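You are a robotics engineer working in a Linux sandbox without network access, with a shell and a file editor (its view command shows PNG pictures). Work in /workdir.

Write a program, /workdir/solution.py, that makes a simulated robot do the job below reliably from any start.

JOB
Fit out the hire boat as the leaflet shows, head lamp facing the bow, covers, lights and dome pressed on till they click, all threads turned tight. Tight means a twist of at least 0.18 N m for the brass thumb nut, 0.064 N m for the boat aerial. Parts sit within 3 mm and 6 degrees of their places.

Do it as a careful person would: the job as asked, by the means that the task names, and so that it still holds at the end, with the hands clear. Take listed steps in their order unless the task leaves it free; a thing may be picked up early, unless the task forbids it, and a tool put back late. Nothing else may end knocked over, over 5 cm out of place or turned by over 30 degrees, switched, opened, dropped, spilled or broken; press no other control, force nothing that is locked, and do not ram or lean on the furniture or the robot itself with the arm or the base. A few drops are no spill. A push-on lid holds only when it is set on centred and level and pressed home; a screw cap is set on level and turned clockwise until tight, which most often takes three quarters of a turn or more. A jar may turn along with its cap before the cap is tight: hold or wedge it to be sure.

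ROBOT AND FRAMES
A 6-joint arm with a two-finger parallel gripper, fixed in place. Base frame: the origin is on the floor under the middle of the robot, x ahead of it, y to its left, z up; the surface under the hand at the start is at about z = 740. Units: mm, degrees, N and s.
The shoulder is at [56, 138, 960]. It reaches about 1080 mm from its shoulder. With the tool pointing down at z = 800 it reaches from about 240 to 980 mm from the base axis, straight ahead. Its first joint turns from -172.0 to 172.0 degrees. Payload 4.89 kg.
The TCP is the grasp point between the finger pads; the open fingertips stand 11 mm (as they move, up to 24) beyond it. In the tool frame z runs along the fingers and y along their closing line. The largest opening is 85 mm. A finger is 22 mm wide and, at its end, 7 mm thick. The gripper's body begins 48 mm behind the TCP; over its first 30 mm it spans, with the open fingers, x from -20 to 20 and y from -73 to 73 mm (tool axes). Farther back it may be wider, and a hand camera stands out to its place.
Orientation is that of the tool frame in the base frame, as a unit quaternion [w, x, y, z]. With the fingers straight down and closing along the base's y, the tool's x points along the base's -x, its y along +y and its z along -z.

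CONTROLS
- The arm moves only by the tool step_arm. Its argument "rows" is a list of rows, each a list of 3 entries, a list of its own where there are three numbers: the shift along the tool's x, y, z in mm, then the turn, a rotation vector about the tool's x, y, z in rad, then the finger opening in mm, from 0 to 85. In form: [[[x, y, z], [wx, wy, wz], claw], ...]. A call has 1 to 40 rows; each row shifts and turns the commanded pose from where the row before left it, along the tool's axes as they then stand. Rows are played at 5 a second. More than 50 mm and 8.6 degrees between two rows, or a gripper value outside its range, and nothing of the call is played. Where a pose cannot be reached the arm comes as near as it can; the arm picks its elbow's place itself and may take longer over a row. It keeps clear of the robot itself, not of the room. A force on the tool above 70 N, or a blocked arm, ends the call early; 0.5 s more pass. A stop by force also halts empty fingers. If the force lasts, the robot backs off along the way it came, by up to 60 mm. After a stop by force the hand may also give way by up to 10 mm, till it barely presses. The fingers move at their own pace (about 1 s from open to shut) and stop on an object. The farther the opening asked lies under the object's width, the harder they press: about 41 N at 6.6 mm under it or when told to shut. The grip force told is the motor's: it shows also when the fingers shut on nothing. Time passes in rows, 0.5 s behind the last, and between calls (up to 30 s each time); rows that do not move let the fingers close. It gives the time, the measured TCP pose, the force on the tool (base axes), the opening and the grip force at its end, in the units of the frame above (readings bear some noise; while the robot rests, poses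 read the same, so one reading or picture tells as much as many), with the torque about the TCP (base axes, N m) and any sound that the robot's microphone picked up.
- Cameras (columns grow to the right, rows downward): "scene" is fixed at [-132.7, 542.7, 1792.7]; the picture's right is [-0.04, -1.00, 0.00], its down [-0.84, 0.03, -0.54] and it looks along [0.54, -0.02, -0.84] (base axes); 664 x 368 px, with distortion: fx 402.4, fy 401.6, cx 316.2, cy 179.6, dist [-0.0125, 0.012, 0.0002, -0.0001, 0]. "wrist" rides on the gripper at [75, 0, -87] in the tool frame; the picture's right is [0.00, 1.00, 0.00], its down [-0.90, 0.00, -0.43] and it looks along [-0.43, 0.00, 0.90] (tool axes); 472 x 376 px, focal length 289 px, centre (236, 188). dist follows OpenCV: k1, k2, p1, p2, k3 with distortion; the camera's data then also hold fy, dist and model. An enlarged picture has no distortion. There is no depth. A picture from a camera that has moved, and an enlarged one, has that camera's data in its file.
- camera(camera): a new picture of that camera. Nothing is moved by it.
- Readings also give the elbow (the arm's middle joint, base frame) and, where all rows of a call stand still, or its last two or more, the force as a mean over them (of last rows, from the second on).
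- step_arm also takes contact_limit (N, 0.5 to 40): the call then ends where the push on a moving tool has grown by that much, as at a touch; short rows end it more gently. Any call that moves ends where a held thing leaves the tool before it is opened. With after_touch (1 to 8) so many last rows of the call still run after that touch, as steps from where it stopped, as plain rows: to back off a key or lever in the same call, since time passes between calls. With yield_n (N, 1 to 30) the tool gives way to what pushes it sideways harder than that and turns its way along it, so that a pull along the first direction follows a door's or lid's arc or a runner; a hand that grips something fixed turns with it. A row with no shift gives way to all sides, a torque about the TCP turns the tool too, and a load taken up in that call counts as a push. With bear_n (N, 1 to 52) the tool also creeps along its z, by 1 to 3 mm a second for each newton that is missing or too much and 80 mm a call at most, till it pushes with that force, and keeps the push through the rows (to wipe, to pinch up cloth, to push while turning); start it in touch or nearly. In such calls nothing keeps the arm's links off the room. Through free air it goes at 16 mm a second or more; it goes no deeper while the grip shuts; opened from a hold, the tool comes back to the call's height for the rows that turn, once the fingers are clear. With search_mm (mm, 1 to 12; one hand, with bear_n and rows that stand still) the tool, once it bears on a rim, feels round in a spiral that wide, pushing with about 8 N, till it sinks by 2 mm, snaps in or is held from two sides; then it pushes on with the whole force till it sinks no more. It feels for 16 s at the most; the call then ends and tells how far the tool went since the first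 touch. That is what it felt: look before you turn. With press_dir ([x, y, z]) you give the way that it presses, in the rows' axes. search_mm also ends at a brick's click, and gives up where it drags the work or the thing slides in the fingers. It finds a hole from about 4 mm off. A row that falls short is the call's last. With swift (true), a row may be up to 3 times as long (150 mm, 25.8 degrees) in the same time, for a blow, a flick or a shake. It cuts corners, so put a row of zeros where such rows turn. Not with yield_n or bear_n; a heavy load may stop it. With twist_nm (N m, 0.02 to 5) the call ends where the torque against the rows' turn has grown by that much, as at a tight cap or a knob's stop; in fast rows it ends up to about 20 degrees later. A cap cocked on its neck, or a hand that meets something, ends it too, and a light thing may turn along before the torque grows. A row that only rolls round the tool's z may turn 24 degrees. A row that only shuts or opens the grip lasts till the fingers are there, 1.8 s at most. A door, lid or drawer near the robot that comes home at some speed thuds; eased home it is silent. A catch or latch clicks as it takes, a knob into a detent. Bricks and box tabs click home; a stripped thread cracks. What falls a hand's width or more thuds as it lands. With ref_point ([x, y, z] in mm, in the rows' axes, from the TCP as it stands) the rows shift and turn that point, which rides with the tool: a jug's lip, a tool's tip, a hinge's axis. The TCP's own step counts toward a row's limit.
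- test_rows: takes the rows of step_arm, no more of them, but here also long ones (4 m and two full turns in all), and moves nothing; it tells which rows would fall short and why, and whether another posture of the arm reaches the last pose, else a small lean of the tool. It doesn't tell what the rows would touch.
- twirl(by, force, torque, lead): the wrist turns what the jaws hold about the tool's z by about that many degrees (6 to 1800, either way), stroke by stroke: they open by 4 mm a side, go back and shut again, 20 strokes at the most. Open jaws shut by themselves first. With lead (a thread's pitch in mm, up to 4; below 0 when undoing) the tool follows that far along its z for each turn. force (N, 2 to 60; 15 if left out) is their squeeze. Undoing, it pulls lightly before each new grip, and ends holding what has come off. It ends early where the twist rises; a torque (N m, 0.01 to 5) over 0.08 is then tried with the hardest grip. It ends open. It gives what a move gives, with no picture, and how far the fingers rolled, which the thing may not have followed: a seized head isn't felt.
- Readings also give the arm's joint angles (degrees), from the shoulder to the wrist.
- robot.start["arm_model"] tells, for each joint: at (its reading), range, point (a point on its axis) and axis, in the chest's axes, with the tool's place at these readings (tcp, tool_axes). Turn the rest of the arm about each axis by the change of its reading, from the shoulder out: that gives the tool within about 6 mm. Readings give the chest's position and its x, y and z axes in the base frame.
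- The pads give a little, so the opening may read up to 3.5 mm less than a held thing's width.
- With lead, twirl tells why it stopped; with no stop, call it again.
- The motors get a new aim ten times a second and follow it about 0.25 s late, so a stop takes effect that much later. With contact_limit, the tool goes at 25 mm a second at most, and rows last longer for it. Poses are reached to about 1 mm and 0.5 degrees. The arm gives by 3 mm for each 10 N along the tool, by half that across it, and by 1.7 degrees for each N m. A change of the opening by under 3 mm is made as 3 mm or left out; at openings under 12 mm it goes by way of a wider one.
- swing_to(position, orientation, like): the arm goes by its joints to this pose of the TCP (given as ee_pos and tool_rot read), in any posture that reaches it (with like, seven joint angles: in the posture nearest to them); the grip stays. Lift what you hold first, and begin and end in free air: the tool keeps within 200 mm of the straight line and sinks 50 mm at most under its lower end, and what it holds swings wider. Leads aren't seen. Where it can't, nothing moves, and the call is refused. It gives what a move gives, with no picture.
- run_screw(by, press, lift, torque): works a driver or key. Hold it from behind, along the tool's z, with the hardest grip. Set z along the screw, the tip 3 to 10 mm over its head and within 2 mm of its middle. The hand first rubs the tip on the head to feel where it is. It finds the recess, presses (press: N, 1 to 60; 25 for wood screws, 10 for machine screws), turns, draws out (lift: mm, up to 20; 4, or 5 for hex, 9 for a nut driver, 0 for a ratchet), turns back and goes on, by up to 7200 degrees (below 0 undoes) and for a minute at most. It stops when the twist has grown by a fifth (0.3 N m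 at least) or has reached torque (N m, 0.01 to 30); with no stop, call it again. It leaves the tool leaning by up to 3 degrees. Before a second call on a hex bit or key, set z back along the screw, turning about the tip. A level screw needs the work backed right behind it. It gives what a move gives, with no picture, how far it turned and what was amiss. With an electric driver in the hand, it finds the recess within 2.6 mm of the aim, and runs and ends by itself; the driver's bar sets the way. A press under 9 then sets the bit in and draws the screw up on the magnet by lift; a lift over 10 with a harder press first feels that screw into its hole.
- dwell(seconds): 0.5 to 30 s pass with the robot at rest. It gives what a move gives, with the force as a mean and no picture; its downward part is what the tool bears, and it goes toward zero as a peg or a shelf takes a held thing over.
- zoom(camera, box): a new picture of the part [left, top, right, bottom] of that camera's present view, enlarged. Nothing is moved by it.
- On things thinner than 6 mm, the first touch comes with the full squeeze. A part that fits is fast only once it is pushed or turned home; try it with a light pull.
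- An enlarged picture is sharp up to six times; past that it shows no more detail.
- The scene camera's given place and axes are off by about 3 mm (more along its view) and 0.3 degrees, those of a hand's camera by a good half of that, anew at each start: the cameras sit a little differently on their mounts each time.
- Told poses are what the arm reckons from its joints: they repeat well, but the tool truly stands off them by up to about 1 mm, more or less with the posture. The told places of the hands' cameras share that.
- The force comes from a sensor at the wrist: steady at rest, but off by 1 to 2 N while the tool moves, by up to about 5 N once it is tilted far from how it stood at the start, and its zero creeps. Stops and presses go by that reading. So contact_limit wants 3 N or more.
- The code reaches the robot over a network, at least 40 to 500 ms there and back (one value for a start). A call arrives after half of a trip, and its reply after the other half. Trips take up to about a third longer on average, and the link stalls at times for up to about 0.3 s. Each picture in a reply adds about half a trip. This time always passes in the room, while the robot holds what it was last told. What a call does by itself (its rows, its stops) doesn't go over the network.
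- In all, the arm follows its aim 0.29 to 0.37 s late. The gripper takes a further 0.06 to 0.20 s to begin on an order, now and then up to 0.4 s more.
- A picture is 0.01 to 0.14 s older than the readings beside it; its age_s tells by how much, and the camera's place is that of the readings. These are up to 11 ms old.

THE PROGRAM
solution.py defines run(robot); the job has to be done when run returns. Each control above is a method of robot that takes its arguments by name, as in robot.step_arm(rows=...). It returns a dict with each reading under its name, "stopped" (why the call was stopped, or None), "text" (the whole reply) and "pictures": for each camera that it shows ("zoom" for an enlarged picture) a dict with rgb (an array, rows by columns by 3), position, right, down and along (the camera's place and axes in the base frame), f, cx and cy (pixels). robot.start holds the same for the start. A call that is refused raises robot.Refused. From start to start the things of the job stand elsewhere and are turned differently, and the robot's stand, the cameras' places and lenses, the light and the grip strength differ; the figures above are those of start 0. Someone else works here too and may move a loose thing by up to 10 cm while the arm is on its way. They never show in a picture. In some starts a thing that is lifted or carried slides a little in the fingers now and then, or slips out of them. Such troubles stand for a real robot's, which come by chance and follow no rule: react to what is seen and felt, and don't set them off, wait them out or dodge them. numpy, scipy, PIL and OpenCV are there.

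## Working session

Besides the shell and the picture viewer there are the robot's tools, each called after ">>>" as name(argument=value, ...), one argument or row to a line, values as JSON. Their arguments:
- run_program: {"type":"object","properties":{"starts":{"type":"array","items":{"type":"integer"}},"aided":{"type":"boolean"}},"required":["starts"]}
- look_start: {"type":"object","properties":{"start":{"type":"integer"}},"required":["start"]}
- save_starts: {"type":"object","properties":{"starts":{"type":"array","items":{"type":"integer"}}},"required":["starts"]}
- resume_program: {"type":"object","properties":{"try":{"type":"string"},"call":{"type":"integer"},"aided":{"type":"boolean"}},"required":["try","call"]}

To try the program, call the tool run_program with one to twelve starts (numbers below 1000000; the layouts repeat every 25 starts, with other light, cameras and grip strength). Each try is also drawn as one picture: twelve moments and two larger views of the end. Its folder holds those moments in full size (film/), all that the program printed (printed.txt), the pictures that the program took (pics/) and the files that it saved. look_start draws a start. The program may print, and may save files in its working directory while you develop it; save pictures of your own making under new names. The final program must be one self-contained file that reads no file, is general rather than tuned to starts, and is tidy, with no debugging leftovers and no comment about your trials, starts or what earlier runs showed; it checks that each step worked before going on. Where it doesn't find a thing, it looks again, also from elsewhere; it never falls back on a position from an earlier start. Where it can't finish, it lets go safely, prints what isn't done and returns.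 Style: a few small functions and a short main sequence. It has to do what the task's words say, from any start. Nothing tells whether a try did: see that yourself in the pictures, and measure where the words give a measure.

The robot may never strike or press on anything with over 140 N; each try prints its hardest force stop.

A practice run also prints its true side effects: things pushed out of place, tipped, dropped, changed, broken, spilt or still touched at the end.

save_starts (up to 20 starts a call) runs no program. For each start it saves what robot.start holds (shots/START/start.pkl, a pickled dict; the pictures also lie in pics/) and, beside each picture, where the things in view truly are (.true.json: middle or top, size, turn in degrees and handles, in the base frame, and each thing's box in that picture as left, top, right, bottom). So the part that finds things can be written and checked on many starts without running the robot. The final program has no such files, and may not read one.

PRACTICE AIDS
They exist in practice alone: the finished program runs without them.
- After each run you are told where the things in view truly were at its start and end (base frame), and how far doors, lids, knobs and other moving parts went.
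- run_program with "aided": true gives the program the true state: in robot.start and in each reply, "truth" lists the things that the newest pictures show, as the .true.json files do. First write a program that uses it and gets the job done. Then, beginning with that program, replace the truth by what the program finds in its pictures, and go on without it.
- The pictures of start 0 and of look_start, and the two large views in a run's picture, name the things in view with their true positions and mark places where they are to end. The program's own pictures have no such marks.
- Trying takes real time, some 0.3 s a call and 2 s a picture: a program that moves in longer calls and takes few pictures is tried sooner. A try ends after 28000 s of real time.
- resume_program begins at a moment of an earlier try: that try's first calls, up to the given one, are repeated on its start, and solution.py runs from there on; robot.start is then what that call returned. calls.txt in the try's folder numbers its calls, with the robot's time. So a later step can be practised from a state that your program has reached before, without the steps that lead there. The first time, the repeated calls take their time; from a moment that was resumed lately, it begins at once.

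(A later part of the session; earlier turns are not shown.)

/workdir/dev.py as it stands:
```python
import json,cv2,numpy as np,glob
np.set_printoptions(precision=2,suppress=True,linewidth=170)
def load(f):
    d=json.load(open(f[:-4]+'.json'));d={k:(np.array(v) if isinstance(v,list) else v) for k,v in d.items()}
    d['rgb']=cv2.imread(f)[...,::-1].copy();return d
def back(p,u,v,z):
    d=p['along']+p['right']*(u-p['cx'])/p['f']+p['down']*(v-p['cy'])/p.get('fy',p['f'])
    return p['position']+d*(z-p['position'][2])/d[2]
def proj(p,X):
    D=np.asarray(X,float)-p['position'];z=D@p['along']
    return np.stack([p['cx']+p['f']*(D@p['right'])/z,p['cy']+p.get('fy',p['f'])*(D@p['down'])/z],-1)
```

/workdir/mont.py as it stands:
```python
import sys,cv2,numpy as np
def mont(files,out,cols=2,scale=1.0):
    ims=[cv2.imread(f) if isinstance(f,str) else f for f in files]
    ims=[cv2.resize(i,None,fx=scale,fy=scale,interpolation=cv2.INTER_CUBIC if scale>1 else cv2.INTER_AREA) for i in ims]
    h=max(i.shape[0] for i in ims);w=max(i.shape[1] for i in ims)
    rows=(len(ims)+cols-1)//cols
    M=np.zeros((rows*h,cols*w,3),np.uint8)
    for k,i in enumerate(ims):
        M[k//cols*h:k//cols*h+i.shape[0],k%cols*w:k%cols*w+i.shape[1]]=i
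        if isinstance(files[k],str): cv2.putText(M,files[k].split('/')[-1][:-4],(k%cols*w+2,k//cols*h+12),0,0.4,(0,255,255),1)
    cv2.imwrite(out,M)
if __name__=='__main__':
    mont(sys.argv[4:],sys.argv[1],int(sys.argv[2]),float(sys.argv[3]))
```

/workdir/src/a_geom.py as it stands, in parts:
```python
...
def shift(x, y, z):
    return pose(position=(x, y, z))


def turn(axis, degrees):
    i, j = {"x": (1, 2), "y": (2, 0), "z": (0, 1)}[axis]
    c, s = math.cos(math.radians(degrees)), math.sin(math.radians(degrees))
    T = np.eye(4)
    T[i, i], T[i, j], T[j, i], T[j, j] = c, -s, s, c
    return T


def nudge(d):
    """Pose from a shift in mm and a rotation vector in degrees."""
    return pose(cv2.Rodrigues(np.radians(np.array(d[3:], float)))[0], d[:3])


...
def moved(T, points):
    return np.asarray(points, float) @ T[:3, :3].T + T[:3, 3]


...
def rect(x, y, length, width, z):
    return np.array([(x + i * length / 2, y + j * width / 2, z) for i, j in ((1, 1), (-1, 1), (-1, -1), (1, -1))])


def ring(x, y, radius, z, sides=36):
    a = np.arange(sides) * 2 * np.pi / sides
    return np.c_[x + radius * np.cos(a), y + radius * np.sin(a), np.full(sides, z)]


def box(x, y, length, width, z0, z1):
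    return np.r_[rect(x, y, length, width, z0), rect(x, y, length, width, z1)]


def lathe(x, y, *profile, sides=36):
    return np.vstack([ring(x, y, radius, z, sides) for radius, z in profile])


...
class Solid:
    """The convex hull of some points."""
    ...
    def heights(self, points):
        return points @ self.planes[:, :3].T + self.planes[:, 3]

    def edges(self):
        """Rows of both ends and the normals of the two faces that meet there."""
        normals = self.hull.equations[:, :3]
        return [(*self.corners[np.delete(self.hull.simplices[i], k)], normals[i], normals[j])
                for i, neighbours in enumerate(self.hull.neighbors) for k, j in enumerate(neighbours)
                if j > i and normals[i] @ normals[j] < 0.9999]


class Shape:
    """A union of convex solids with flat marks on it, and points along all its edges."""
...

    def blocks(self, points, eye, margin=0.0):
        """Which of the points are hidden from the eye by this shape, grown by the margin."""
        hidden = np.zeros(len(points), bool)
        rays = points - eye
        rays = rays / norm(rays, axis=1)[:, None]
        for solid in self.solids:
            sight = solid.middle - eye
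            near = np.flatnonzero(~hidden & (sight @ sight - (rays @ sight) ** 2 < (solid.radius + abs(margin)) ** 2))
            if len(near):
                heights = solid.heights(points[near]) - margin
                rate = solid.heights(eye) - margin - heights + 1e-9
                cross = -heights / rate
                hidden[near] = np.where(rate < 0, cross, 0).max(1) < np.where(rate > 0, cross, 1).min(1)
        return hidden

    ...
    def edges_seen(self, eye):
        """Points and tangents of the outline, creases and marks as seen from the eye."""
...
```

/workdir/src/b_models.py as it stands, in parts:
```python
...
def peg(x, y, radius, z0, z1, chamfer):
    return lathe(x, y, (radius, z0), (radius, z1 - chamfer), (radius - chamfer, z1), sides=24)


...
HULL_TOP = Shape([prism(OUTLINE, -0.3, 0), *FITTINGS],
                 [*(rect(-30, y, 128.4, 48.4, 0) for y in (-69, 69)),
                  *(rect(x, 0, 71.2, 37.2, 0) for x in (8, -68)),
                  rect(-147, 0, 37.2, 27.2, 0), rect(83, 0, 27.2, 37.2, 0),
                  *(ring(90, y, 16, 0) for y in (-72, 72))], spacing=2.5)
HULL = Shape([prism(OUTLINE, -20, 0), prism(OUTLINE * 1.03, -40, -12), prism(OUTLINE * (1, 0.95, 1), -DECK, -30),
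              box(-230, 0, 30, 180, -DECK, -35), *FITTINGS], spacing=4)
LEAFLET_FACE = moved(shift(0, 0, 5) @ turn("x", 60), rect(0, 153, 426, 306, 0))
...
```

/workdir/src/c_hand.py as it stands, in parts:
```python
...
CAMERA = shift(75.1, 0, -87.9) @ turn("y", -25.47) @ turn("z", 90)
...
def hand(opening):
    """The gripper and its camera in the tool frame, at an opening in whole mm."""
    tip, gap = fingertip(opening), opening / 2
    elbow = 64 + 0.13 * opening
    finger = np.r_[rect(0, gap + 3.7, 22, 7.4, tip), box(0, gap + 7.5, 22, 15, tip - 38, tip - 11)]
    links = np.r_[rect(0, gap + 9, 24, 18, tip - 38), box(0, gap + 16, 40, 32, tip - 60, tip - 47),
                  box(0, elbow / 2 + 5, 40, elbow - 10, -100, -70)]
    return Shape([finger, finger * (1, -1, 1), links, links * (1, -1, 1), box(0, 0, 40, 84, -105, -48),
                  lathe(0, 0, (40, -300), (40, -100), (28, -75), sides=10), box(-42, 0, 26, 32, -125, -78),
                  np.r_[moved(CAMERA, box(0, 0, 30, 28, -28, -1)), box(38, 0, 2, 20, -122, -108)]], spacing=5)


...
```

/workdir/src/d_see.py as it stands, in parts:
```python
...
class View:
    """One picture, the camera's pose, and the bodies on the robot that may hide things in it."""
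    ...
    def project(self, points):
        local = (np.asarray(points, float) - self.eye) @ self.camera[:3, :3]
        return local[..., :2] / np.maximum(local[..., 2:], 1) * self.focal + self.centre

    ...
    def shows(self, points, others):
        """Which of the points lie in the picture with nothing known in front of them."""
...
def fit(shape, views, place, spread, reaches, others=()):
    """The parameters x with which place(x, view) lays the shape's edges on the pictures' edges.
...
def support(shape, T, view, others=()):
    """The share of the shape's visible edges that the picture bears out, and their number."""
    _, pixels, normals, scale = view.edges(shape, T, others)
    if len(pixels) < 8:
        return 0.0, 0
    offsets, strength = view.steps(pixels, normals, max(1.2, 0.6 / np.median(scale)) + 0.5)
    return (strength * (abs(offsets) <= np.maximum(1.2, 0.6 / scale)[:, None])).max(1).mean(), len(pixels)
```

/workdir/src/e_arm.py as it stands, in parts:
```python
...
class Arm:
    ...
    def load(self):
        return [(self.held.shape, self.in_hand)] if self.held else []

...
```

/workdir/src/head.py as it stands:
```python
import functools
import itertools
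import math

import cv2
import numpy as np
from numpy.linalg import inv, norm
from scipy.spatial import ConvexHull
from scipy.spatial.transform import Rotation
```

View /workdir/start0/pics/000_scene.png

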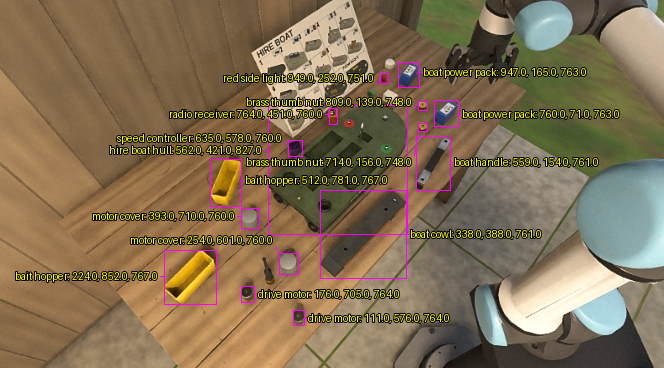

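```bash
cd /workdir; ls runs runs/004* runs/004*/pics runs/005*/pics runs/006*/pics shots/0 shots/0/pics; python3 -c "
import json
for f in ['shots/0/pics/000_scene.true.json']:
    import glob
    f=glob.glob('shots/0/pics/*scene*.true.json')[0]
    for t in json.load(open(f)): print(t)
" | cut -c1-300; cat m3.py; cat meas.py
```

```text
runs:
002_start1
003_start0
004_start0
005_start0
006_start0
007_start1
007_start3
008_start0
008_start10
008_start11
008_start2
008_start4
008_start5
008_start6
008_start7
008_start8
008_start9

runs/004_start0:
calls.txt
film
film.png
pics
printed.txt
solution.py

runs/004_start0/pics:
000_scene.json
000_scene.png
000_wrist.json
000_wrist.png
002_wrist.json
002_wrist.png
003_zoom.json
003_zoom.png
004_zoom.json
004_zoom.png
005_zoom.json
005_zoom.png
006_zoom.json
006_zoom.png
007_zoom.json
007_zoom.png
008_zoom.json
008_zoom.png
009_zoom.json
009_zoom.png
010_zoom.json
010_zoom.png
014_wrist.json
014_wrist.png
015_zoom.json
015_zoom.png
016_zoom.json
016_zoom.png
017_zoom.json
017_zoom.png
021_wrist.json
021_wrist.png
022_zoom.json
022_zoom.png
023_zoom.json
023_zoom.png
024_zoom.json
024_zoom.png
025_scene.json
025_scene.png

runs/005_start0/pics:
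000_scene.json
000_scene.png
000_wrist.json
000_wrist.png
006_wrist.json
006_wrist.png
007_zoom.json
007_zoom.png
008_zoom.json
008_zoom.png
009_zoom.json
009_zoom.png
010_zoom.json
010_zoom.png
011_zoom.json
011_zoom.png
012_zoom.json
012_zoom.png
018_wrist.json
018_wrist.png
019_zoom.json
019_zoom.png
020_zoom.json
020_zoom.png
021_zoom.json
021_zoom.png
022_zoom.json
022_zoom.png
023_zoom.json
023_zoom.png
024_zoom.json
024_zoom.png
030_wrist.json
030_wrist.png
031_zoom.json
031_zoom.png
032_zoom.json
032_zoom.png
033_zoom.json
033_zoom.png
034_zoom.json
034_zoom.png
035_zoom.json
035_zoom.png
036_zoom.json
036_zoom.png
042_wrist.json
042_wrist.png
043_zoom.json
043_zoom.png
044_zoom.json
044_zoom.png
045_zoom.json
045_zoom.png
046_zoom.json
046_zoom.png
047_zoom.json
047_zoom.png
048_zoom.json
048_zoom.png
057_wrist.json
057_wrist.png
058_zoom.json
058_zoom.png
059_zoom.json
059_zoom.png
060_zoom.json
060_zoom.png
061_zoom.json
061_zoom.png
067_wrist.json
067_wrist.png
068_zoom.json
068_zoom.png
069_zoom.json
069_zoom.png
070_zoom.json
070_zoom.png
071_zoom.json
071_zoom.png
077_wrist.json
077_wrist.png
078_zoom.json
078_zoom.png
079_zoom.json
079_zoom.png
080_zoom.json
080_zoom.png
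081_zoom.json
081_zoom.png
087_wrist.json
087_wrist.png
088_zoom.json
088_zoom.png
089_zoom.json
089_zoom.png
093_zoom.json
093_zoom.png
094_zoom.json
094_zoom.png
098_wrist.json
098_wrist.png
099_zoom.json
099_zoom.png
100_zoom.json
100_zoom.png
103_zoom.json
103_zoom.png
104_zoom.json
104_zoom.png
108_scene.json
108_scene.png
111_zoom.json
111_zoom.png
112_zoom.json
112_zoom.png
116_wrist.json
116_wrist.png
117_zoom.json
117_zoom.png
118_zoom.json
118_zoom.png
119_zoom.json
119_zoom.png
120_zoom.json
120_zoom.png
121_zoom.json
121_zoom.png
122_zoom.json
122_zoom.png
123_zoom.json
123_zoom.png
124_zoom.json
124_zoom.png
125_zoom.json
125_zoom.png

runs/006_start0/pics:
000_scene.json
000_scene.png
000_wrist.json
000_wrist.png
003_wrist.json
003_wrist.png
004_zoom.json
004_zoom.png
008_wrist.json
008_wrist.png
009_zoom.json
009_zoom.png
013_wrist.json
013_wrist.png
014_zoom.json
014_zoom.png
017_wrist.json
017_wrist.png
018_zoom.json
018_zoom.png
022_wrist.json
022_wrist.png
023_zoom.json
023_zoom.png
027_wrist.json
027_wrist.png
028_zoom.json
028_zoom.png
031_wrist.json
031_wrist.png
032_zoom.json
032_zoom.png
038_wrist.json
038_wrist.png
039_zoom.json
039_zoom.png
040_zoom.json
040_zoom.png
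041_zoom.json
041_zoom.png
042_zoom.json
042_zoom.png
044_zoom.json
044_zoom.png
050_wrist.json
050_wrist.png
051_zoom.json
051_zoom.png
052_zoom.json
052_zoom.png
053_zoom.json
053_zoom.png
054_zoom.json
054_zoom.png
055_zoom.json
055_zoom.png
061_wrist.json
061_wrist.png
062_zoom.json
062_zoom.png
063_zoom.json
063_zoom.png
064_zoom.json
064_zoom.png
065_zoom.json
065_zoom.png
066_zoom.json
066_zoom.png
072_wrist.json
072_wrist.png
073_zoom.json
073_zoom.png
074_zoom.json
074_zoom.png
075_zoom.json
075_zoom.png
076_zoom.json
076_zoom.png
077_zoom.json
077_zoom.png
083_wrist.json
083_wrist.png
084_zoom.json
084_zoom.png
085_zoom.json
085_zoom.png
086_zoom.json
086_zoom.png
087_zoom.json
087_zoom.png
088_zoom.json
088_zoom.png
094_wrist.json
094_wrist.png
095_zoom.json
095_zoom.png
096_zoom.json
096_zoom.png
097_zoom.json
097_zoom.png
098_zoom.json
098_zoom.png
099_zoom.json
099_zoom.png
108_zoom.json
108_zoom.png
114_zoom.json
114_zoom.png
120_zoom.json
120_zoom.png
126_zoom.json
126_zoom.png
133_wrist.json
133_wrist.png
136_wrist.json
136_wrist.png
138_wrist.json
138_wrist.png
140_wrist.json
140_wrist.png
142_wrist.json
142_wrist.png

shots/0:
pics
start.pkl

shots/0/pics:
000_scene.json
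000_scene.png
000_scene.true.json
000_wrist.json
000_wrist.png
000_wrist.true.json
time_s
things
from meas import *
import pickle,sys
from mont import mont
hx=pickle.load(open('tmp/hull2.pkl','rb'))
# remove the unobservable turn about the tool's z: true yaw about -44.8
CAM=pose(Rotation.from_matrix(np.array([[0,1,0],[-.9028,0,-.4301],[-.4301,0,.9028]]).T).as_matrix(),(75.1,0,-87.9))
E=nudge([hx[f'e{i}'] for i in range(6)])
P=lambda *n:[load(f'runs/005_start0/pics/{i:03d}_zoom.png') for i in n]
E=inv(CAM)@turn('z',.75)@shift(0,0,-1.5)@CAM@E;print(between(np.eye(4),E))
def L(g,n): return lathe(0,0,*[(getattr(g,f'r{i}'),getattr(g,f'z{i}')) for i in n])
J={
'pack':(P(7,19,31,43),dict(X=760,Y=71,A=134,l=70,w=36,h=46,ll=50,lw=26),lambda g:([box(0,0,g.l,g.w,0,g.h)],[rect(0,0,g.ll,g.lw,g.h)]),'Z l w ll lw',0),
'nut':(P(8,20,32,44),dict(X=714,Y=156,A=0,r=14.8,h=17,ri=3.3),lambda g:([lathe(0,0,(g.r,0),(g.r,g.h))],[ring(0,0,g.ri,g.h)]),'Z r h ri',0),
'red':(P(9,21,33,45),dict(X=936,Y=258,A=-23,r0=11.2,z0=0,r1=11,z1=19,r2=9.5,z2=25,r3=6,z3=29,ri=5,b0=1.5,b1=5.5),lambda g:([L(g,range(4))],[ring(0,0,g.ri,0)[::-1]]),'Z A r0 r1 r2 r3 z3 ri',1),
'lamp':(P(11,23,35,47),dict(X=863,Y=242,A=-135,l=30,w=42,h=30),lambda g:([box(0,0,g.l,g.w,0,g.h)],[]),'A l w h',0),
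'dome':(P(24,36,48),dict(X=1029,Y=220,A=0,r0=18,z0=0,r1=18,z1=17,r2=16,z2=23,r3=11,z3=26),lambda g:([L(g,range(4))],[]),'r0 r1 r2 r3 z3',0),
'motor':(P(58,68,78),dict(X=176,Y=705,A=0,r=14,h=40,r2=13,h2=45,r3=4,h3=48),lambda g:([lathe(0,0,(g.r,0),(g.r,g.h)),lathe(0,0,(g.r2,g.h-1),(g.r2,g.h2)),lathe(0,0,(g.r3,g.h),(g.r3,g.h3))],[]),'r h r2 h2 r3 h3',0),
'cover':(P(59,69,79),dict(X=254,Y=601,A=0,r0=23,z0=0,r1=23,z1=37,r2=21.5,z2=40),lambda g:([L(g,range(3))],[]),'r0 r1 r2 z1 z2',0),
'aerial':(P(58,60,68,69,70,71,78,79,80,81),dict(X=220,Y=651,A=0,r0=12,z0=0,r1=12,z1=17,r2=9,z2=22,r3=8.5,z3=66,r4=3.5,z4=76,r5=3,z5=142,r6=4.5,z6=150),lambda g:([L(g,range(3)),L(g,(2,3,4)),L(g,(4,5)),lathe(0,0,(g.r6,g.z5),(g.r6,g.z6))],[]),'r0 r1 z1 r2 z2 r3 z3 r4 z4 r5 z5 r6 z6',0),
'hopper':(P(61,70,71,80,81),dict(X=224,Y=852,A=-40,l=129,w=49,l0=126,w0=46,h=55,t=2.5),lambda g:([np.r_[rect(0,0,g.l0,g.w0,0),rect(0,0,g.l,g.w,g.h)]],[rect(0,0,g.l-2*g.t,g.w-2*g.t,g.h)]),'A l w l0 w0 h t',0),
'cowl':(P(88,89,99,100),dict(X=338,Y=388,A=133,a=-150,b=150,c=125,w=54,w1=54,h=32,h0=10,s1=85,s2=-85,ri=4.5,px=-127,pr=4.6,ph=42),lambda g:([np.r_[box((g.a+g.b)/2,0,g.b-g.a,g.w,0,g.h0),rect((g.a+g.c)/2,0,g.c-g.a,g.w1,g.h)],lathe(g.px,0,(g.pr,g.h-1),(g.pr,g.ph))],[ring(s,0,g.ri,g.h) for s in (g.s1,g.s2)]),'A a b c w w1 h h0 s1 ri px pr ph',0),
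'handle':(P(93,94,103,104),dict(X=559,Y=154,A=144,l=196,w=24,h=42,h0=32,s=85,r=10,ri=4.5,k=50),lambda g:([box(0,0,g.l,g.w,g.h0,g.h)]+[lathe(s,0,(g.r,0),(g.r,g.h0+1)) for s in (g.s,-g.s)],[ring(s,0,g.ri,g.h) for s in (g.s,-g.s)]+[rect(0,0,2*g.k,g.w,g.h)]),'A l w h h0 s r ri k',0),
}
ims=[]
for name in sys.argv[1:]:
    pics,x,sh,free,lie=J[name];x['Z']=740
    def build(x):
        g=type('o',(),x);T=shift(g.X,g.Y,g.Z)@turn('z',g.A)
        if lie: T=T@shift(0,0,11.3)@turn('y',90)
        return Shape(*sh(g),1),T,E
    x=fit(pics,build,x,['X','Y','A'],(40,30,20,12,8),False)
    print(name,end=' ');x=fit(pics,build,x,['X','Y']+free.split(),(16,12,8,6,4))
    ims+=[draw(p,*build(x)) for p in (pics if len(pics)<5 else pics[-4:-1])][-3:]
mont(ims,'tmp/a.png',6,.7)
# offline measuring of model dimensions
import os;os.environ["OMP_NUM_THREADS"]=os.environ["OPENBLAS_NUM_THREADS"]="1"
exec(open('/workdir/src/head.py').read()+open('/workdir/src/a_geom.py').read())
from dev import load
from scipy.spatial import cKDTree
np.set_printoptions(precision=2,suppress=True,linewidth=170)
def campose(p): 
    return pose(Rotation.from_matrix(np.array([p['right'],p['down'],p['along']]).T).as_matrix(),p['position'])
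def pr(p,C,X):
    Y=moved(inv(C),X);return Y[:,:2]/Y[:,2:]*p['f']+[p['cx']-.5*HALF,p['cy']-.5*HALF]
HALF=1
def samples(p,C,S,T):
    eye=moved(inv(T),C[:3,3]);P,D=S.edges_seen(eye)
    u=pr(p,C,moved(T,P));t=pr(p,C,moved(T,P+.1*D))-u;t/=norm(t,axis=1)[:,None]+1e-12
    return u,np.c_[-t[:,1],t[:,0]]
def found(p,u,n,R):
    if 'g' not in p: p['g']=cv2.GaussianBlur(np.sqrt(p['rgb'].astype(np.float32)+8)*16,(0,0),.7)
    h,w=p['g'].shape[:2];ok=(u[:,0]>R)&(u[:,0]<w-R)&(u[:,1]>R)&(u[:,1]<h-R);u,n=u[ok],n[ok]
    if not len(u): return u,np.zeros(0)
    s=np.arange(-R-1,R+1.01,.25);q=(u[:,None]+n[:,None]*s[None,:,None]).astype(np.float32)
    pf=cv2.remap(p['g'],q[...,0],q[...,1],cv2.INTER_CUBIC)
    g=norm(pf[:,4:]-pf[:,:-4],axis=2);s=s[2:-2]
    pk=(g[:,1:-1]>=g[:,2:])&(g[:,1:-1]>=g[:,:-2]);g=g[:,1:-1]*pk;s=s[1:-1]
    k=(g*np.exp(-.5*(s/R*1.3)**2)).argmax(1);st=g[np.arange(len(k)),k];ok=st>3
    return (u+n*s[k][:,None])[ok],np.minimum(st[ok]/12,1)
def fit(pics,build,x0,free,Rs=(10,6,4,3,2,2),verbose=True):
    "build(x)->(Shape,T,E); E: camera correction"
    x=dict(x0)
    for R in Rs:
        S,T,E=build(x)
        obs=[found(p,*samples(p,campose(p)@E,S,T),R) for p in pics]
        def res(x,idx=None):
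            S,T,E=build(x);out=[]
            for p,(q,w) in zip(pics,obs):
                if not len(q): continue
                u,n=samples(p,campose(p)@E,S,T);i=cKDTree(u).query(q)[1]
                out.append(np.c_[(q-u[i]),n[i]])
            return np.vstack(out)
        a=res(x);n0=a[:,2:];r=(a[:,:2]*n0).sum(1);w0=np.concatenate([w for q,w in obs])
        J=[]
        for k in free:
            y=dict(x);y[k]+=.05;b=res(y);dot=(b[:,2:]*n0).sum(1)
            j=((b[:,:2]*b[:,2:]).sum(1)*np.sign(dot)-r)/.05;j[(abs(dot)<.95)|(abs(j)>40)]=0;J.append(j)
        J=np.array(J).T;d=np.zeros(len(free))
        for it in range(10):
            w=w0/(1+((r+J@d)/(R/4))**2);Hs=J.T@(J*w[:,None])+np.eye(len(free))*3
            d=-np.linalg.solve(Hs,J.T@(w*r))
        for k,v in zip(free,d): x[k]+=v
    sd=np.sqrt(np.diag(inv(Hs)))
    if verbose: print('n',len(r),'med',np.median(abs(r+J@d)).round(2),' '.join(f'{k}={x[k]:.2f}'+('?' if s>.3 else '') for k,s in zip(free,sd)))
    return x
def draw(p,S,T,E=np.eye(4),sc=1):
    im=cv2.resize(p['rgb'][...,::-1],None,fx=sc,fy=sc,interpolation=cv2.INTER_CUBIC);u,n=samples(p,campose(p)@E,S,T)
    for a in ((u+.5)*sc-.5).round().astype(int):
        if 0<=a[0]<im.shape[1] and 0<=a[1]<im.shape[0]: cv2.circle(im,tuple(map(int,a)),1 if sc>=1 else 0,(255,255,0),-1)
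    return im
```

```bash
cd /workdir; cat > lib.py <<'E'
# offline access to the sources
import os;os.environ["OMP_NUM_THREADS"]=os.environ["OPENBLAS_NUM_THREADS"]="1"
import glob,pickle,json,time,sys
for _f in ['/workdir/src/head.py']+sorted(glob.glob('/workdir/src/[a-z]_*.py')): exec(compile(open(_f).read(),_f,'exec'))
from mont import mont
np.set_printoptions(precision=2,suppress=True,linewidth=170)
def survey(s): return pickle.load(open(glob.glob(f'/workdir/runs/00[78]_start{s}/views.pkl')[0],'rb'))
def start(s): return pickle.load(open(f'/workdir/shots/{s}/start.pkl','rb'))
def truth(s): return json.load(open(f'/workdir/shots/{s}/pics/000_scene.true.json'))['things']
def loadpic(f):
    d=json.load(open(f[:-4]+'.json'));d={k:(np.array(v) if isinstance(v,list) else v) for k,v in d.items()}
    d['rgb']=cv2.imread(f)[...,::-1].copy();return d
def bgr(v,sc=1): return cv2.resize(np.ascontiguousarray(v.rgb[...,::-1]).astype(np.uint8),None,fx=sc,fy=sc,interpolation=cv2.INTER_CUBIC)
def draw(im,v,shape,T,sc=1,col=(255,255,0),others=()):
    u=v.edges(shape,T,others,2000)[1]
    for a in ((u+.5)*sc-.5).round().astype(int):
        if 0<=a[0]<im.shape[1] and 0<=a[1]<im.shape[0]: im[a[1],a[0]]=col
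    return im
E
python3 -c "
from lib import *
for t in truth(0)[:3]: print(t)
mont([p['rgb'][...,::-1] for k,p in survey(0)[3:]],'tmp/a.png',3,1.3)
"
```

```text
{'name': 'hire boat hull', 'centre': [562.0, 421.0, 827.0], 'size': [450.0, 210.0, 174.0], 'yaw': -45.0, 'tilt': 0, 'foot_top_z': [740.0, 914.0], 'box': [268, 105, 407, 234]}
{'name': 'boat power pack', 'centre': [947.0, 165.0, 763.0], 'size': [70.0, 36.0, 46.0], 'yaw': -36.0, 'tilt': 0, 'foot_top_z': [740.0, 786.0], 'box': [398, 62, 419, 87]}
{'name': 'boat power pack', 'centre': [760.0, 71.0, 763.0], 'size': [70.0, 36.0, 46.0], 'yaw': 134.0, 'tilt': 0, 'foot_top_z': [740.0, 786.0], 'box': [434, 100, 458, 126]}
```

View /workdir/tmp/a.png

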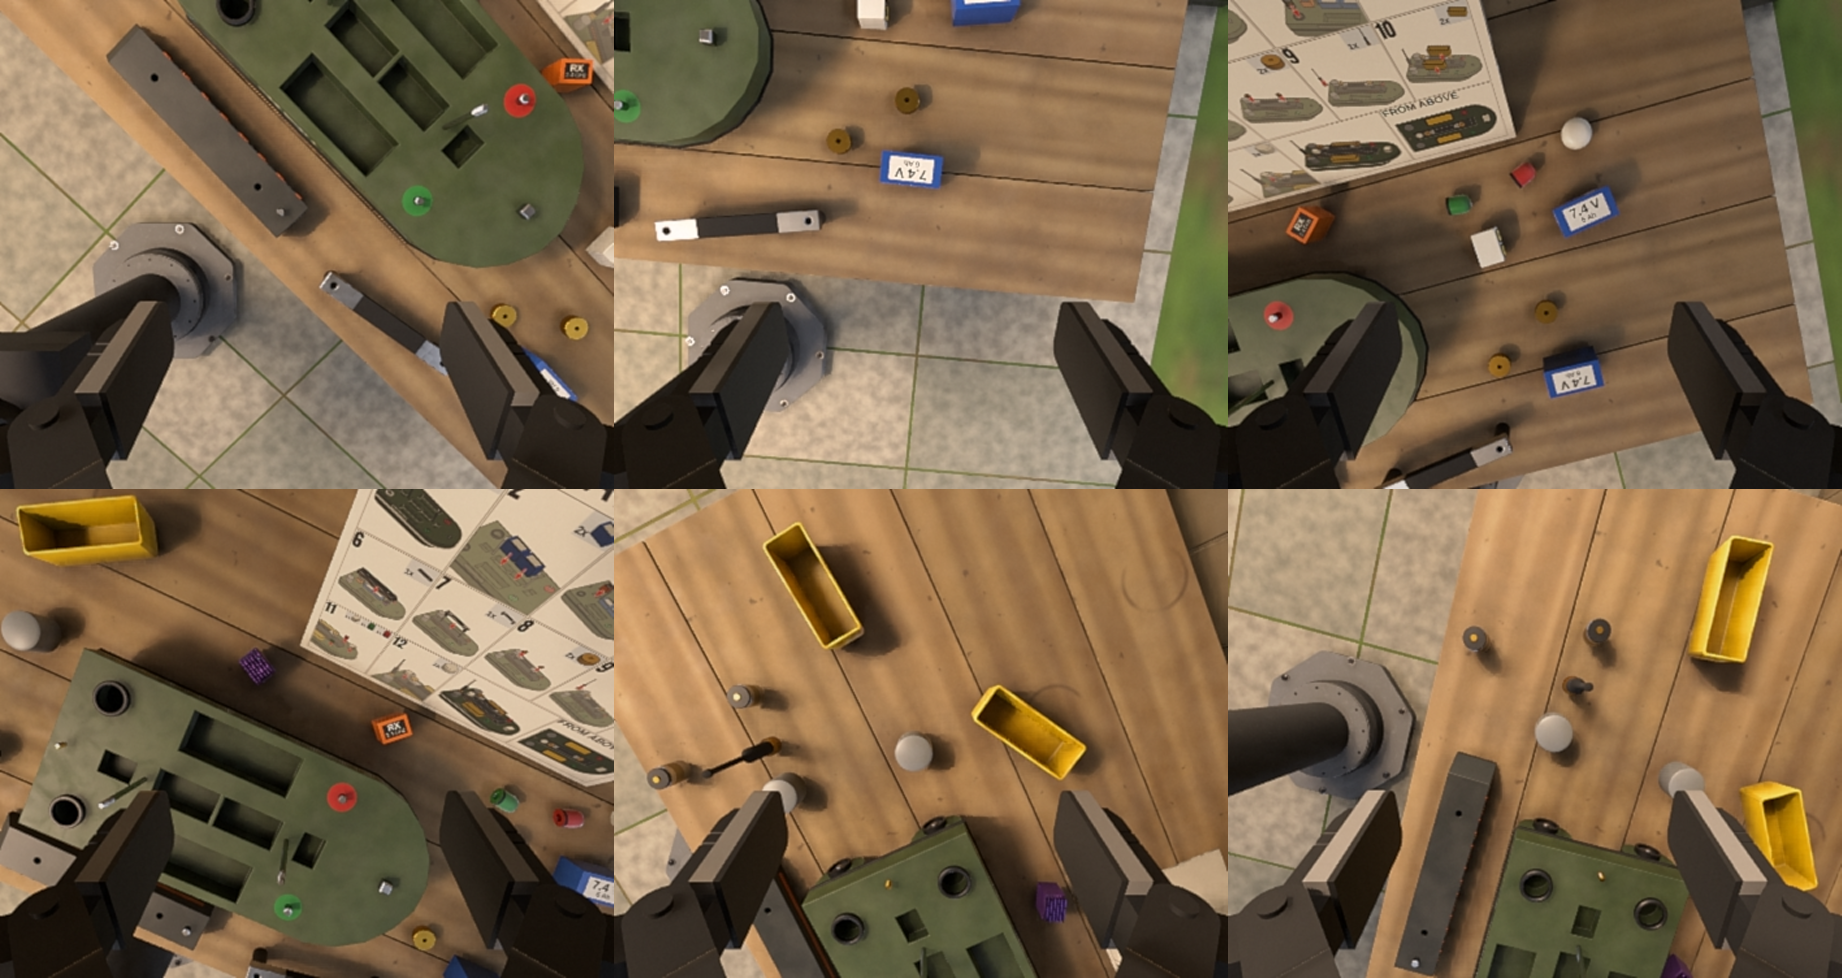

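```bash
cd /workdir; python3 -c "
from lib import *
import cv2
fs=[f'runs/005_start0/pics/{i:03d}_zoom.png' for i in (7,8,9,10,11,23,35,47,24,36,48,58,59,60,88,93,111,112)]+sorted(glob.glob('runs/005_start0/pics/1[12][0-9]_zoom.png'))[2:8]
mont(fs,'tmp/a.png',6,.62)
"
```

```text
(no output)
```

View /workdir/tmp/a.png

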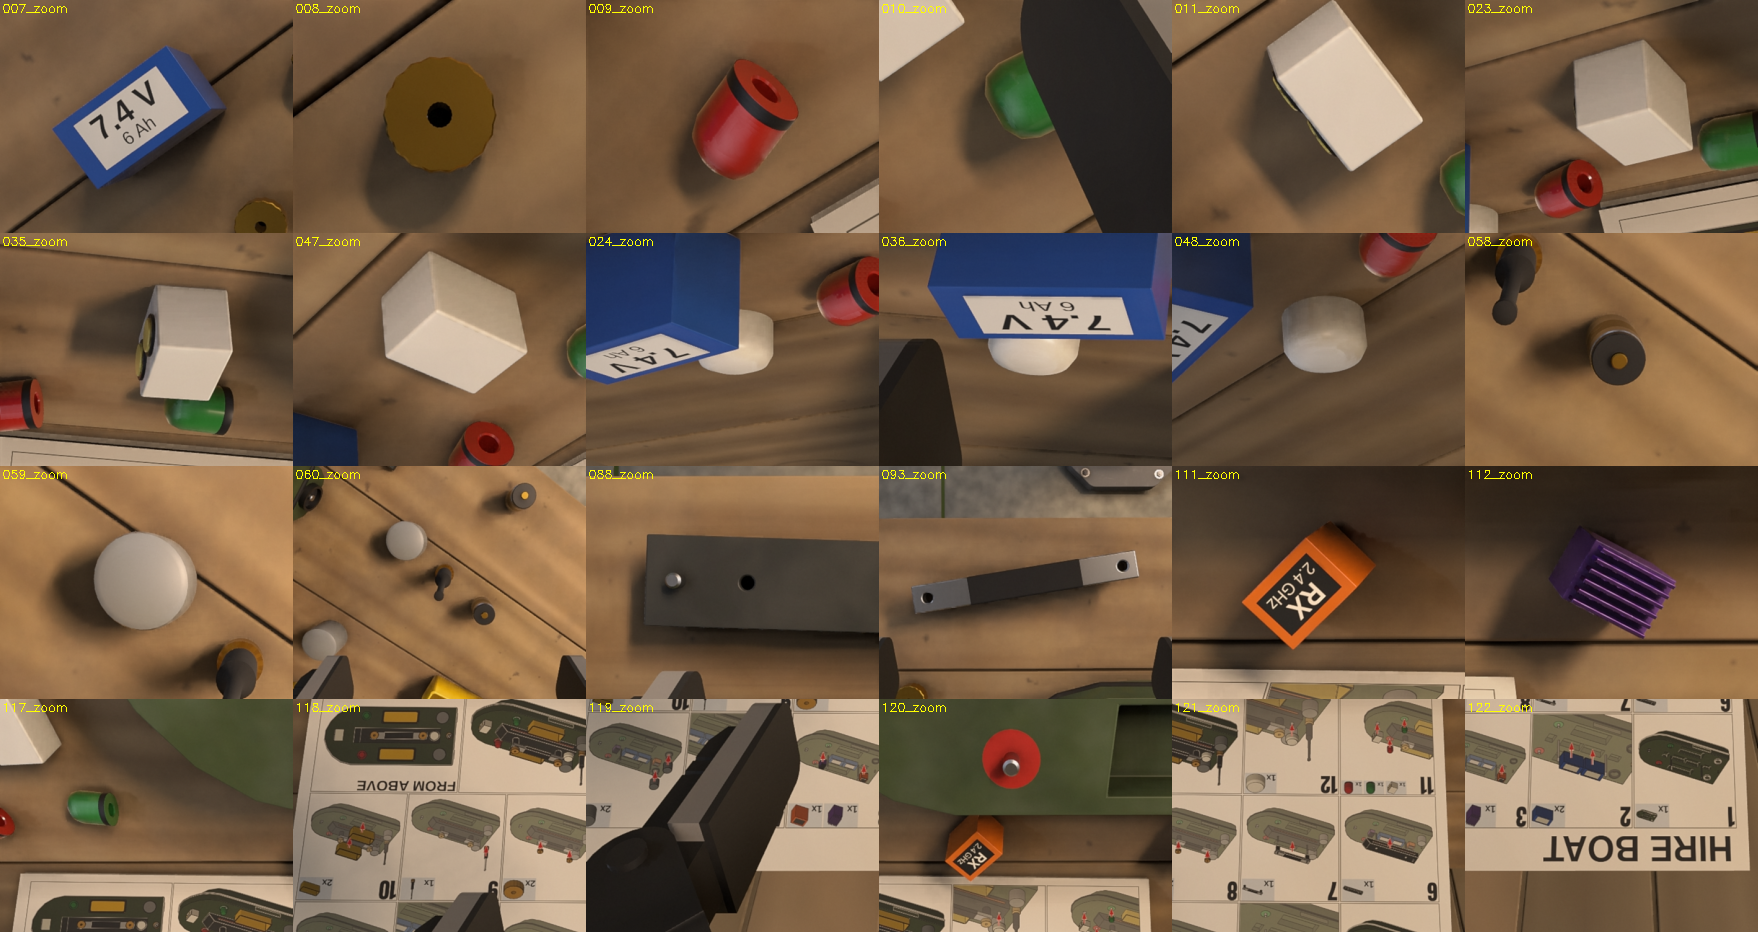

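```bash
cd /workdir; python3 - <<'E'
import re
s=open('src/a_geom.py').read()
s=s.replace('''    def blocks(self, points, eye''','''    def skin(self, count):
        """Points spread evenly over the outer surface, and their normals."""
        faces = np.vstack([solid.corners[solid.hull.simplices] for solid in self.solids])
        normals = np.vstack([solid.hull.equations[:, :3] for solid in self.solids])
        area = norm(np.cross(faces[:, 1] - faces[:, 0], faces[:, 2] - faces[:, 0]), axis=1)
        face = np.searchsorted(np.cumsum(area), (np.arange(count) + 0.5) / count * area.sum())
        a, b = (np.arange(1, count + 1) * ratio % 1 for ratio in (0.754878, 0.56984))
        a, b = np.where(a + b > 1, (1 - a, 1 - b), (a, b))
        points = np.einsum("kn,nkj->nj", [1 - a - b, a, b], faces[face])
        outer = np.all([solid.heights(points).max(1) > -0.1 for solid in self.solids], 0)
        return points[outer], normals[face][outer]

    def blocks(self, points, eye''')
open('src/a_geom.py','w').write(s)
E
cat >> src/b_models.py <<'E'


class Kind:
    """A sort of thing: its shape (z up and x forward when mounted), its colours and its symmetry.

    inlay is a second colour with the corners of the region that has it; period is the turn
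    about z after which the thing looks the same, 0 for a round one.
    """

    def __init__(self, name, shape, colour, inlay=None, period=180):
        self.name, self.shape, self.colour, self.period = name, shape, colour, period
        self.skin, self.normals = shape.skin(500)
        self.paint = np.full(len(self.skin), colour, object)
        if inlay:
            self.paint[Solid(inlay[1]).heights(self.skin).max(1) < 0] = inlay[0]


def side_light(colour):
    body = lathe(0, 0, (11.5, 0), (11.5, 19), (10.2, 24.5), (7, 28), (3, 29), sides=24)
    return Kind(colour + " light", Shape([body], [ring(0, 0, 4.65, 0)[::-1]]), colour,
                ("dark", box(0, 0, 30, 30, 1.5, 5.5)), 0)


BOAT = Kind("hull", HULL_TOP, "olive", period=360)
CARD = Kind("leaflet", Shape([np.r_[LEAFLET_FACE, LEAFLET_FACE + (0, 1, -0.5)]], spacing=4), "light", period=360)
PACK = Kind("power pack", Shape([box(0, 0, 70, 36, 0, 46)], [rect(0, 0, 50.4, 26.4, 46)]), "blue",
            ("light", box(0, 0, 50.4, 26.4, 45, 47)))
CONTROLLER = Kind("speed controller", Shape([box(0, 0, 26, 36, 0, 41)]), "purple")
RECEIVER = Kind("radio receiver", Shape([box(0, 0, 36, 26, 0, 40)], [rect(0, 0, 26, 18.7, 40)]), "orange",
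                ("dark", box(0, 0, 26, 18.7, 39, 41)))
MOTOR = Kind("drive motor", Shape([lathe(0, 0, (14, 0), (14, 41), (13.4, 44.7)), lathe(0, 0, (4, 44), (4, 48), sides=24)]),
             "dark", ("any", box(0, 0, 30, 30, -1, 41)), 0)
COVER = Kind("motor cover", Shape([lathe(0, 0, (23, 0), (23, 37), (21.5, 40))]), "light", period=0)
COWL = Kind("cowl", Shape([np.r_[box(0, 0, 300, 54, 0, 9), rect(-10.5, 0, 279, 54, 32)], peg(-131, 0, 4.6, 31, 42, 1.3)],
                          [ring(x, 0, 4.1, 32) for x in (80, -90)], 2), "dark", period=360)
HANDLE = Kind("handle", Shape([box(0, 0, 196, 24, 32, 42), *(lathe(x, 0, (10.7, 0), (10.7, 33), sides=24) for x in (-85, 85))],
                              [rect(0, 0, 100, 24, 42), *(ring(x, 0, 4.4, 42) for x in (-85, 85))]),
              "light", ("dark", box(0, 0, 100, 30, 0, 43)))
NUT = Kind("thumb nut", Shape([lathe(0, 0, (14.8, 4), (14.8, 17)), lathe(0, 0, (8, 0), (8, 5))], [ring(0, 0, 3.3, 17)]),
           "brass", period=0)
AERIAL = Kind("aerial", Shape([lathe(0, 0, (12, 0), (12, 16), (8.9, 20.5), sides=24),
                               lathe(0, 0, (8.9, 20), (8.9, 70.5), (3.2, 81), sides=24),
                               lathe(0, 0, (3, 80), (3, 146), sides=12), lathe(0, 0, (4, 145), (4, 155), sides=12)]),
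              "dark", ("any", box(0, 0, 30, 30, -1, 20.5)), 0)
HOPPER = Kind("hopper", Shape([np.r_[rect(0, 0, 120.5, 43, 0), rect(0, 0, 129.4, 49.4, 55)]], [rect(0, 0, 124.4, 44.4, 55)]),
              "yellow")
LAMP = Kind("head lamp", Shape([box(0, 0, 28, 40, 0, 30)]), "light")
GREEN, RED = side_light("green"), side_light("red")
DOME = Kind("dome", Shape([lathe(0, 0, (18, 0), (18, 15), (16, 20), (11, 23), (4, 24))]), "light", period=0)
E
cat > c1.py <<'E'
from lib import *
NAMES={'boat power pack':PACK,'speed controller':CONTROLLER,'radio receiver':RECEIVER,'drive motor':MOTOR,'motor cover':COVER,'boat cowl':COWL,'boat handle':HANDLE,'brass thumb nut':NUT,'bait hopper':HOPPER,'red side light':RED,'boat aerial':AERIAL}
def calib(views,H):
    def place(x,v): return v.camera@inv(nudge(x[6:]))@inv(v.camera)@H@nudge(x[:6])
    x=fit(HULL_TOP,views,place,[10,10,3,.2,.2,3,2,2,2,.3,.3,.3],(10,6,4,3,2))
    return H@nudge(x[:6]),nudge(x[6:]),x
out={}
for s in range(12):
    tr=truth(s);h=tr[0];H=shift(*h['centre'][:2],825)@turn('z',h['yaw'])
    sc=[(hand(85),np.eye(4))];t0=time.time()
    V=[View(p,np.eye(4),sc) for k,p in survey(s)]
    H,E,x=calib(V[:3],H);V=[View(p,E,sc) for k,p in survey(s)]
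    print(s,x,[round(support(HULL_TOP,H,v)[0],2) for v in V[:3]],round(time.time()-t0,1))
    out[s]=(H,E)
pickle.dump(out,open('tmp/cal.pkl','wb'))
E
python3 c1.py
```

```text
0 [-0.03 -0.55  1.68 -0.05 -0.03  0.07 -0.28  1.17  1.48  0.11  0.03  0.02] [np.float32(0.79), np.float32(0.85), np.float32(0.88)] 0.1
1 [-0.26 -0.15  1.68 -0.05 -0.02 -0.51  1.08  0.9   1.39  0.13  0.05 -0.  ] [np.float32(0.78), np.float32(0.85), np.float32(0.83)] 0.1
2 [-0.81 -0.9  -1.58 -0.01  0.08  0.05 -1.52  0.91 -0.21  0.11 -0.06  0.02] [np.float32(0.82), np.float32(0.88), np.float32(0.9)] 0.1
3 [ 0.18  0.14  0.28  0.04 -0.09  0.07  0.16 -1.   -0.23  0.09 -0.09 -0.03] [np.float32(0.83), np.float32(0.85), np.float32(0.88)] 0.1
4 [-0.11  0.23 -0.56  0.1  -0.02 -0.43  1.98  1.11  0.22  0.2   0.07 -0.04] [np.float32(0.76), np.float32(0.79), np.float32(0.84)] 0.1
5 [-0.87 -0.23 -1.   -0.02 -0.06 -0.09  1.07  0.63 -0.26 -0.08  0.04 -0.02] [np.float32(0.84), np.float32(0.88), np.float32(0.87)] 0.1
6 [ 0.11  0.16 -0.41 -0.03  0.    0.21 -2.18  0.83  0.    0.11  0.13  0.13] [np.float32(0.8), np.float32(0.85), np.float32(0.87)] 0.1
7 [-0.67  0.37 -0.97  0.03  0.14 -0.34 -0.21  0.05 -0.42  0.21  0.13  0.07] [0.0, 0.0, 0.0] 0.1
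8 [ 0.5  -0.39 -0.48 -0.03 -0.1  -0.23  0.21  0.47 -0.07  0.01 -0.01 -0.01] [np.float32(0.79), np.float32(0.85), np.float32(0.88)] 0.1
9 [ 0.9   0.41  0.23  0.08 -0.13 -0.12  1.02  1.04  0.37 -0.12  0.19  0.06] [np.float32(0.81), np.float32(0.86), np.float32(0.87)] 0.1
10 [-0.6   0.23  0.83  0.11  0.03  0.34  0.91  0.84  0.76  0.11  0.07 -0.  ] [np.float32(0.75), np.float32(0.79), np.float32(0.81)] 0.1
11 [-0.31 -0.6   0.83 -0.04 -0.06  0.2   0.74  0.48  0.58  0.03 -0.   -0.02] [np.float32(0.81), np.float32(0.86), np.float32(0.86)] 0.1
```

```bash
cd /workdir; python3 - <<'E'
from lib import *
H,E=pickle.load(open('tmp/cal.pkl','rb'))[7]
V=[View(p,E,[(hand(85),np.eye(4))]) for k,p in survey(7)]
v=V[0];P,_=HULL_TOP.edges_seen(moved(inv(H),v.eye));print(len(P),v.shows(moved(H,P),()).sum(),moved(inv(v.tool),v.eye), moved(inv(CAMERA),moved(inv(v.tool),v.eye)))
E
```

```text
1549 0 [ 75.23  -0.21 -88.3 ] [-0.21  0.05 -0.42]
```

```bash
cd /workdir; sed -i 's/box(0, 0, 30, 28, -28, -1)/box(0, 0, 30, 28, -28, -6)/' src/c_hand.py; cat > c2.py <<'E'
from lib import *
NAMES={'boat power pack':PACK,'speed controller':CONTROLLER,'radio receiver':RECEIVER,'drive motor':MOTOR,'motor cover':COVER,'boat cowl':COWL,'boat handle':HANDLE,'brass thumb nut':NUT,'bait hopper':HOPPER,'boat aerial':AERIAL}
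cal=pickle.load(open('tmp/cal.pkl','rb'))
rows=[];P={}
for s in range(12):
    H,E=cal[s];V=[View(p,E,[(hand(85),np.eye(4))]) for k,p in survey(s)]
    things=[(BOAT,H)]
    for t in truth(s)[1:]:
        if t['name'] in NAMES:
            k=NAMES[t['name']];T=shift(*t['centre'][:2],740)@turn('z',t['yaw'])
            if k is COWL:
                T=max((T,T@turn('z',180)),key=lambda T:sum(support(k.shape,T,v)[0] for v in V))
            things.append((k,T))
    P[s]=[(k.name,T) for k,T in things]
    for k,T in things:
        others=[(HULL if q is BOAT else q.shape,U) for q,U in things if U is not T]
        for v in V:
            pts=moved(T,k.skin);n=k.normals@T[:3,:3].T;r=v.eye-pts
            ok=((r*n).sum(1)/norm(r,axis=1)>.3)&v.shows(pts,others)
            if ok.sum()<20: continue
            u=v.project(pts[ok]).round().astype(int);c=v.rgb[u[:,1],u[:,0]]
            for pa,cc in zip(k.paint[ok],c): rows.append((s,k.name,pa,*cc))
    for v in V[3:]:
        g=np.random.default_rng(0).uniform((-560,-200),(560,200),(600,2));pts=moved(H,np.c_[g,np.full(len(g),-85)])
        ok=v.shows(pts,[(HULL if q is BOAT else q.shape,U) for q,U in things]);u=v.project(pts[ok]).round().astype(int)
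        for cc in v.rgb[u[:,1],u[:,0]]: rows.append((s,'bench','wood',*cc))
pickle.dump(P,open('tmp/poses.pkl','wb'))
import collections
D=collections.defaultdict(list)
for s,n,p,*c in rows: D[n,p].append((s,*c))
pickle.dump(D,open('tmp/cols.pkl','wb'))
for key,a in D.items():
    a=np.array(a);c=a[:,1:]+8;f=np.c_[np.log(c[:,0]/c[:,1]),np.log(c[:,2]/c[:,1]),np.log(c.max(1))]
    print(key,len(a),*[np.percentile(f[:,i],(10,50,90)) for i in range(3)])
a=np.array(D['bench','wood'])
for s in range(12):
    c=a[a[:,0]==s,1:]+8;f=np.c_[np.log(c[:,0]/c[:,1]),np.log(c[:,2]/c[:,1]),np.log(c.max(1))];print(s,np.median(f,0),end=' ')
E
python3 c2.py
```

```text
('hull', 'olive') 13674 [-0.13 -0.07  0.01] [-0.38 -0.3  -0.2 ] [3.83 4.57 4.84]
('power pack', 'blue') 4492 [-0.44 -0.26  0.01] [0.11 0.47 0.57] [3.95 4.81 5.13]
('power pack', 'light') 2133 [-0.04  0.01  0.05] [-0.08 -0.04  0.06] [4.93 5.36 5.52]
('radio receiver', 'orange') 3349 [0.43 0.62 0.76] [-1.25 -0.76 -0.4 ] [4.47 5.04 5.37]
('radio receiver', 'dark') 1146 [0.   0.13 0.55] [-0.52 -0.12 -0.03] [4.08 4.72 5.27]
('speed controller', 'purple') 5066 [0.23 0.41 0.55] [0.04 0.54 0.76] [3.76 4.36 4.77]
('drive motor', 'any') 3187 [0.15 0.23 0.3 ] [-0.62 -0.39 -0.23] [4.11 4.51 4.86]
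('drive motor', 'dark') 3698 [0.04 0.12 0.23] [-0.42 -0.13 -0.05] [3.95 4.39 5.06]
('hopper', 'yellow') 9069 [0.18 0.28 0.41] [-2.2  -1.59 -0.85] [4.23 4.81 5.45]
('cowl', 'dark') 7891 [0.   0.06 0.25] [-0.44 -0.1  -0.05] [3.58 4.52 5.04]
('handle', 'light') 4046 [-0.04  0.04  0.23] [-0.34 -0.05  0.05] [3.61 4.91 5.42]
('handle', 'dark') 3136 [0.   0.06 0.19] [-0.24 -0.06  0.  ] [3.26 4.04 4.29]
('motor cover', 'light') 7647 [0.02 0.07 0.19] [-0.31 -0.09 -0.05] [4.13 5.02 5.34]
('thumb nut', 'brass') 10329 [0.16 0.26 0.41] [-1.22 -0.85 -0.53] [4.2  4.69 5.25]
('bench', 'wood') 10688 [0.14 0.2  0.26] [-0.38 -0.3  -0.23] [4.29 4.93 5.23]
0 [ 0.26 -0.35  4.98] 1 [ 0.24 -0.3   4.97] 2 [ 0.18 -0.28  5.04] 3 [ 0.22 -0.32  5.12] 4 [ 0.22 -0.31  4.89] 5 [ 0.18 -0.28  4.91] 6 [ 0.19 -0.29  4.98] 7 [ 0.22 -0.33  4.98] 8 [ 0.18 -0.3   4.91] 9 [ 0.19 -0.3   4.84] 10 [ 0.2  -0.3   4.74] 11 [ 0.15 -0.26  4.87] 
```

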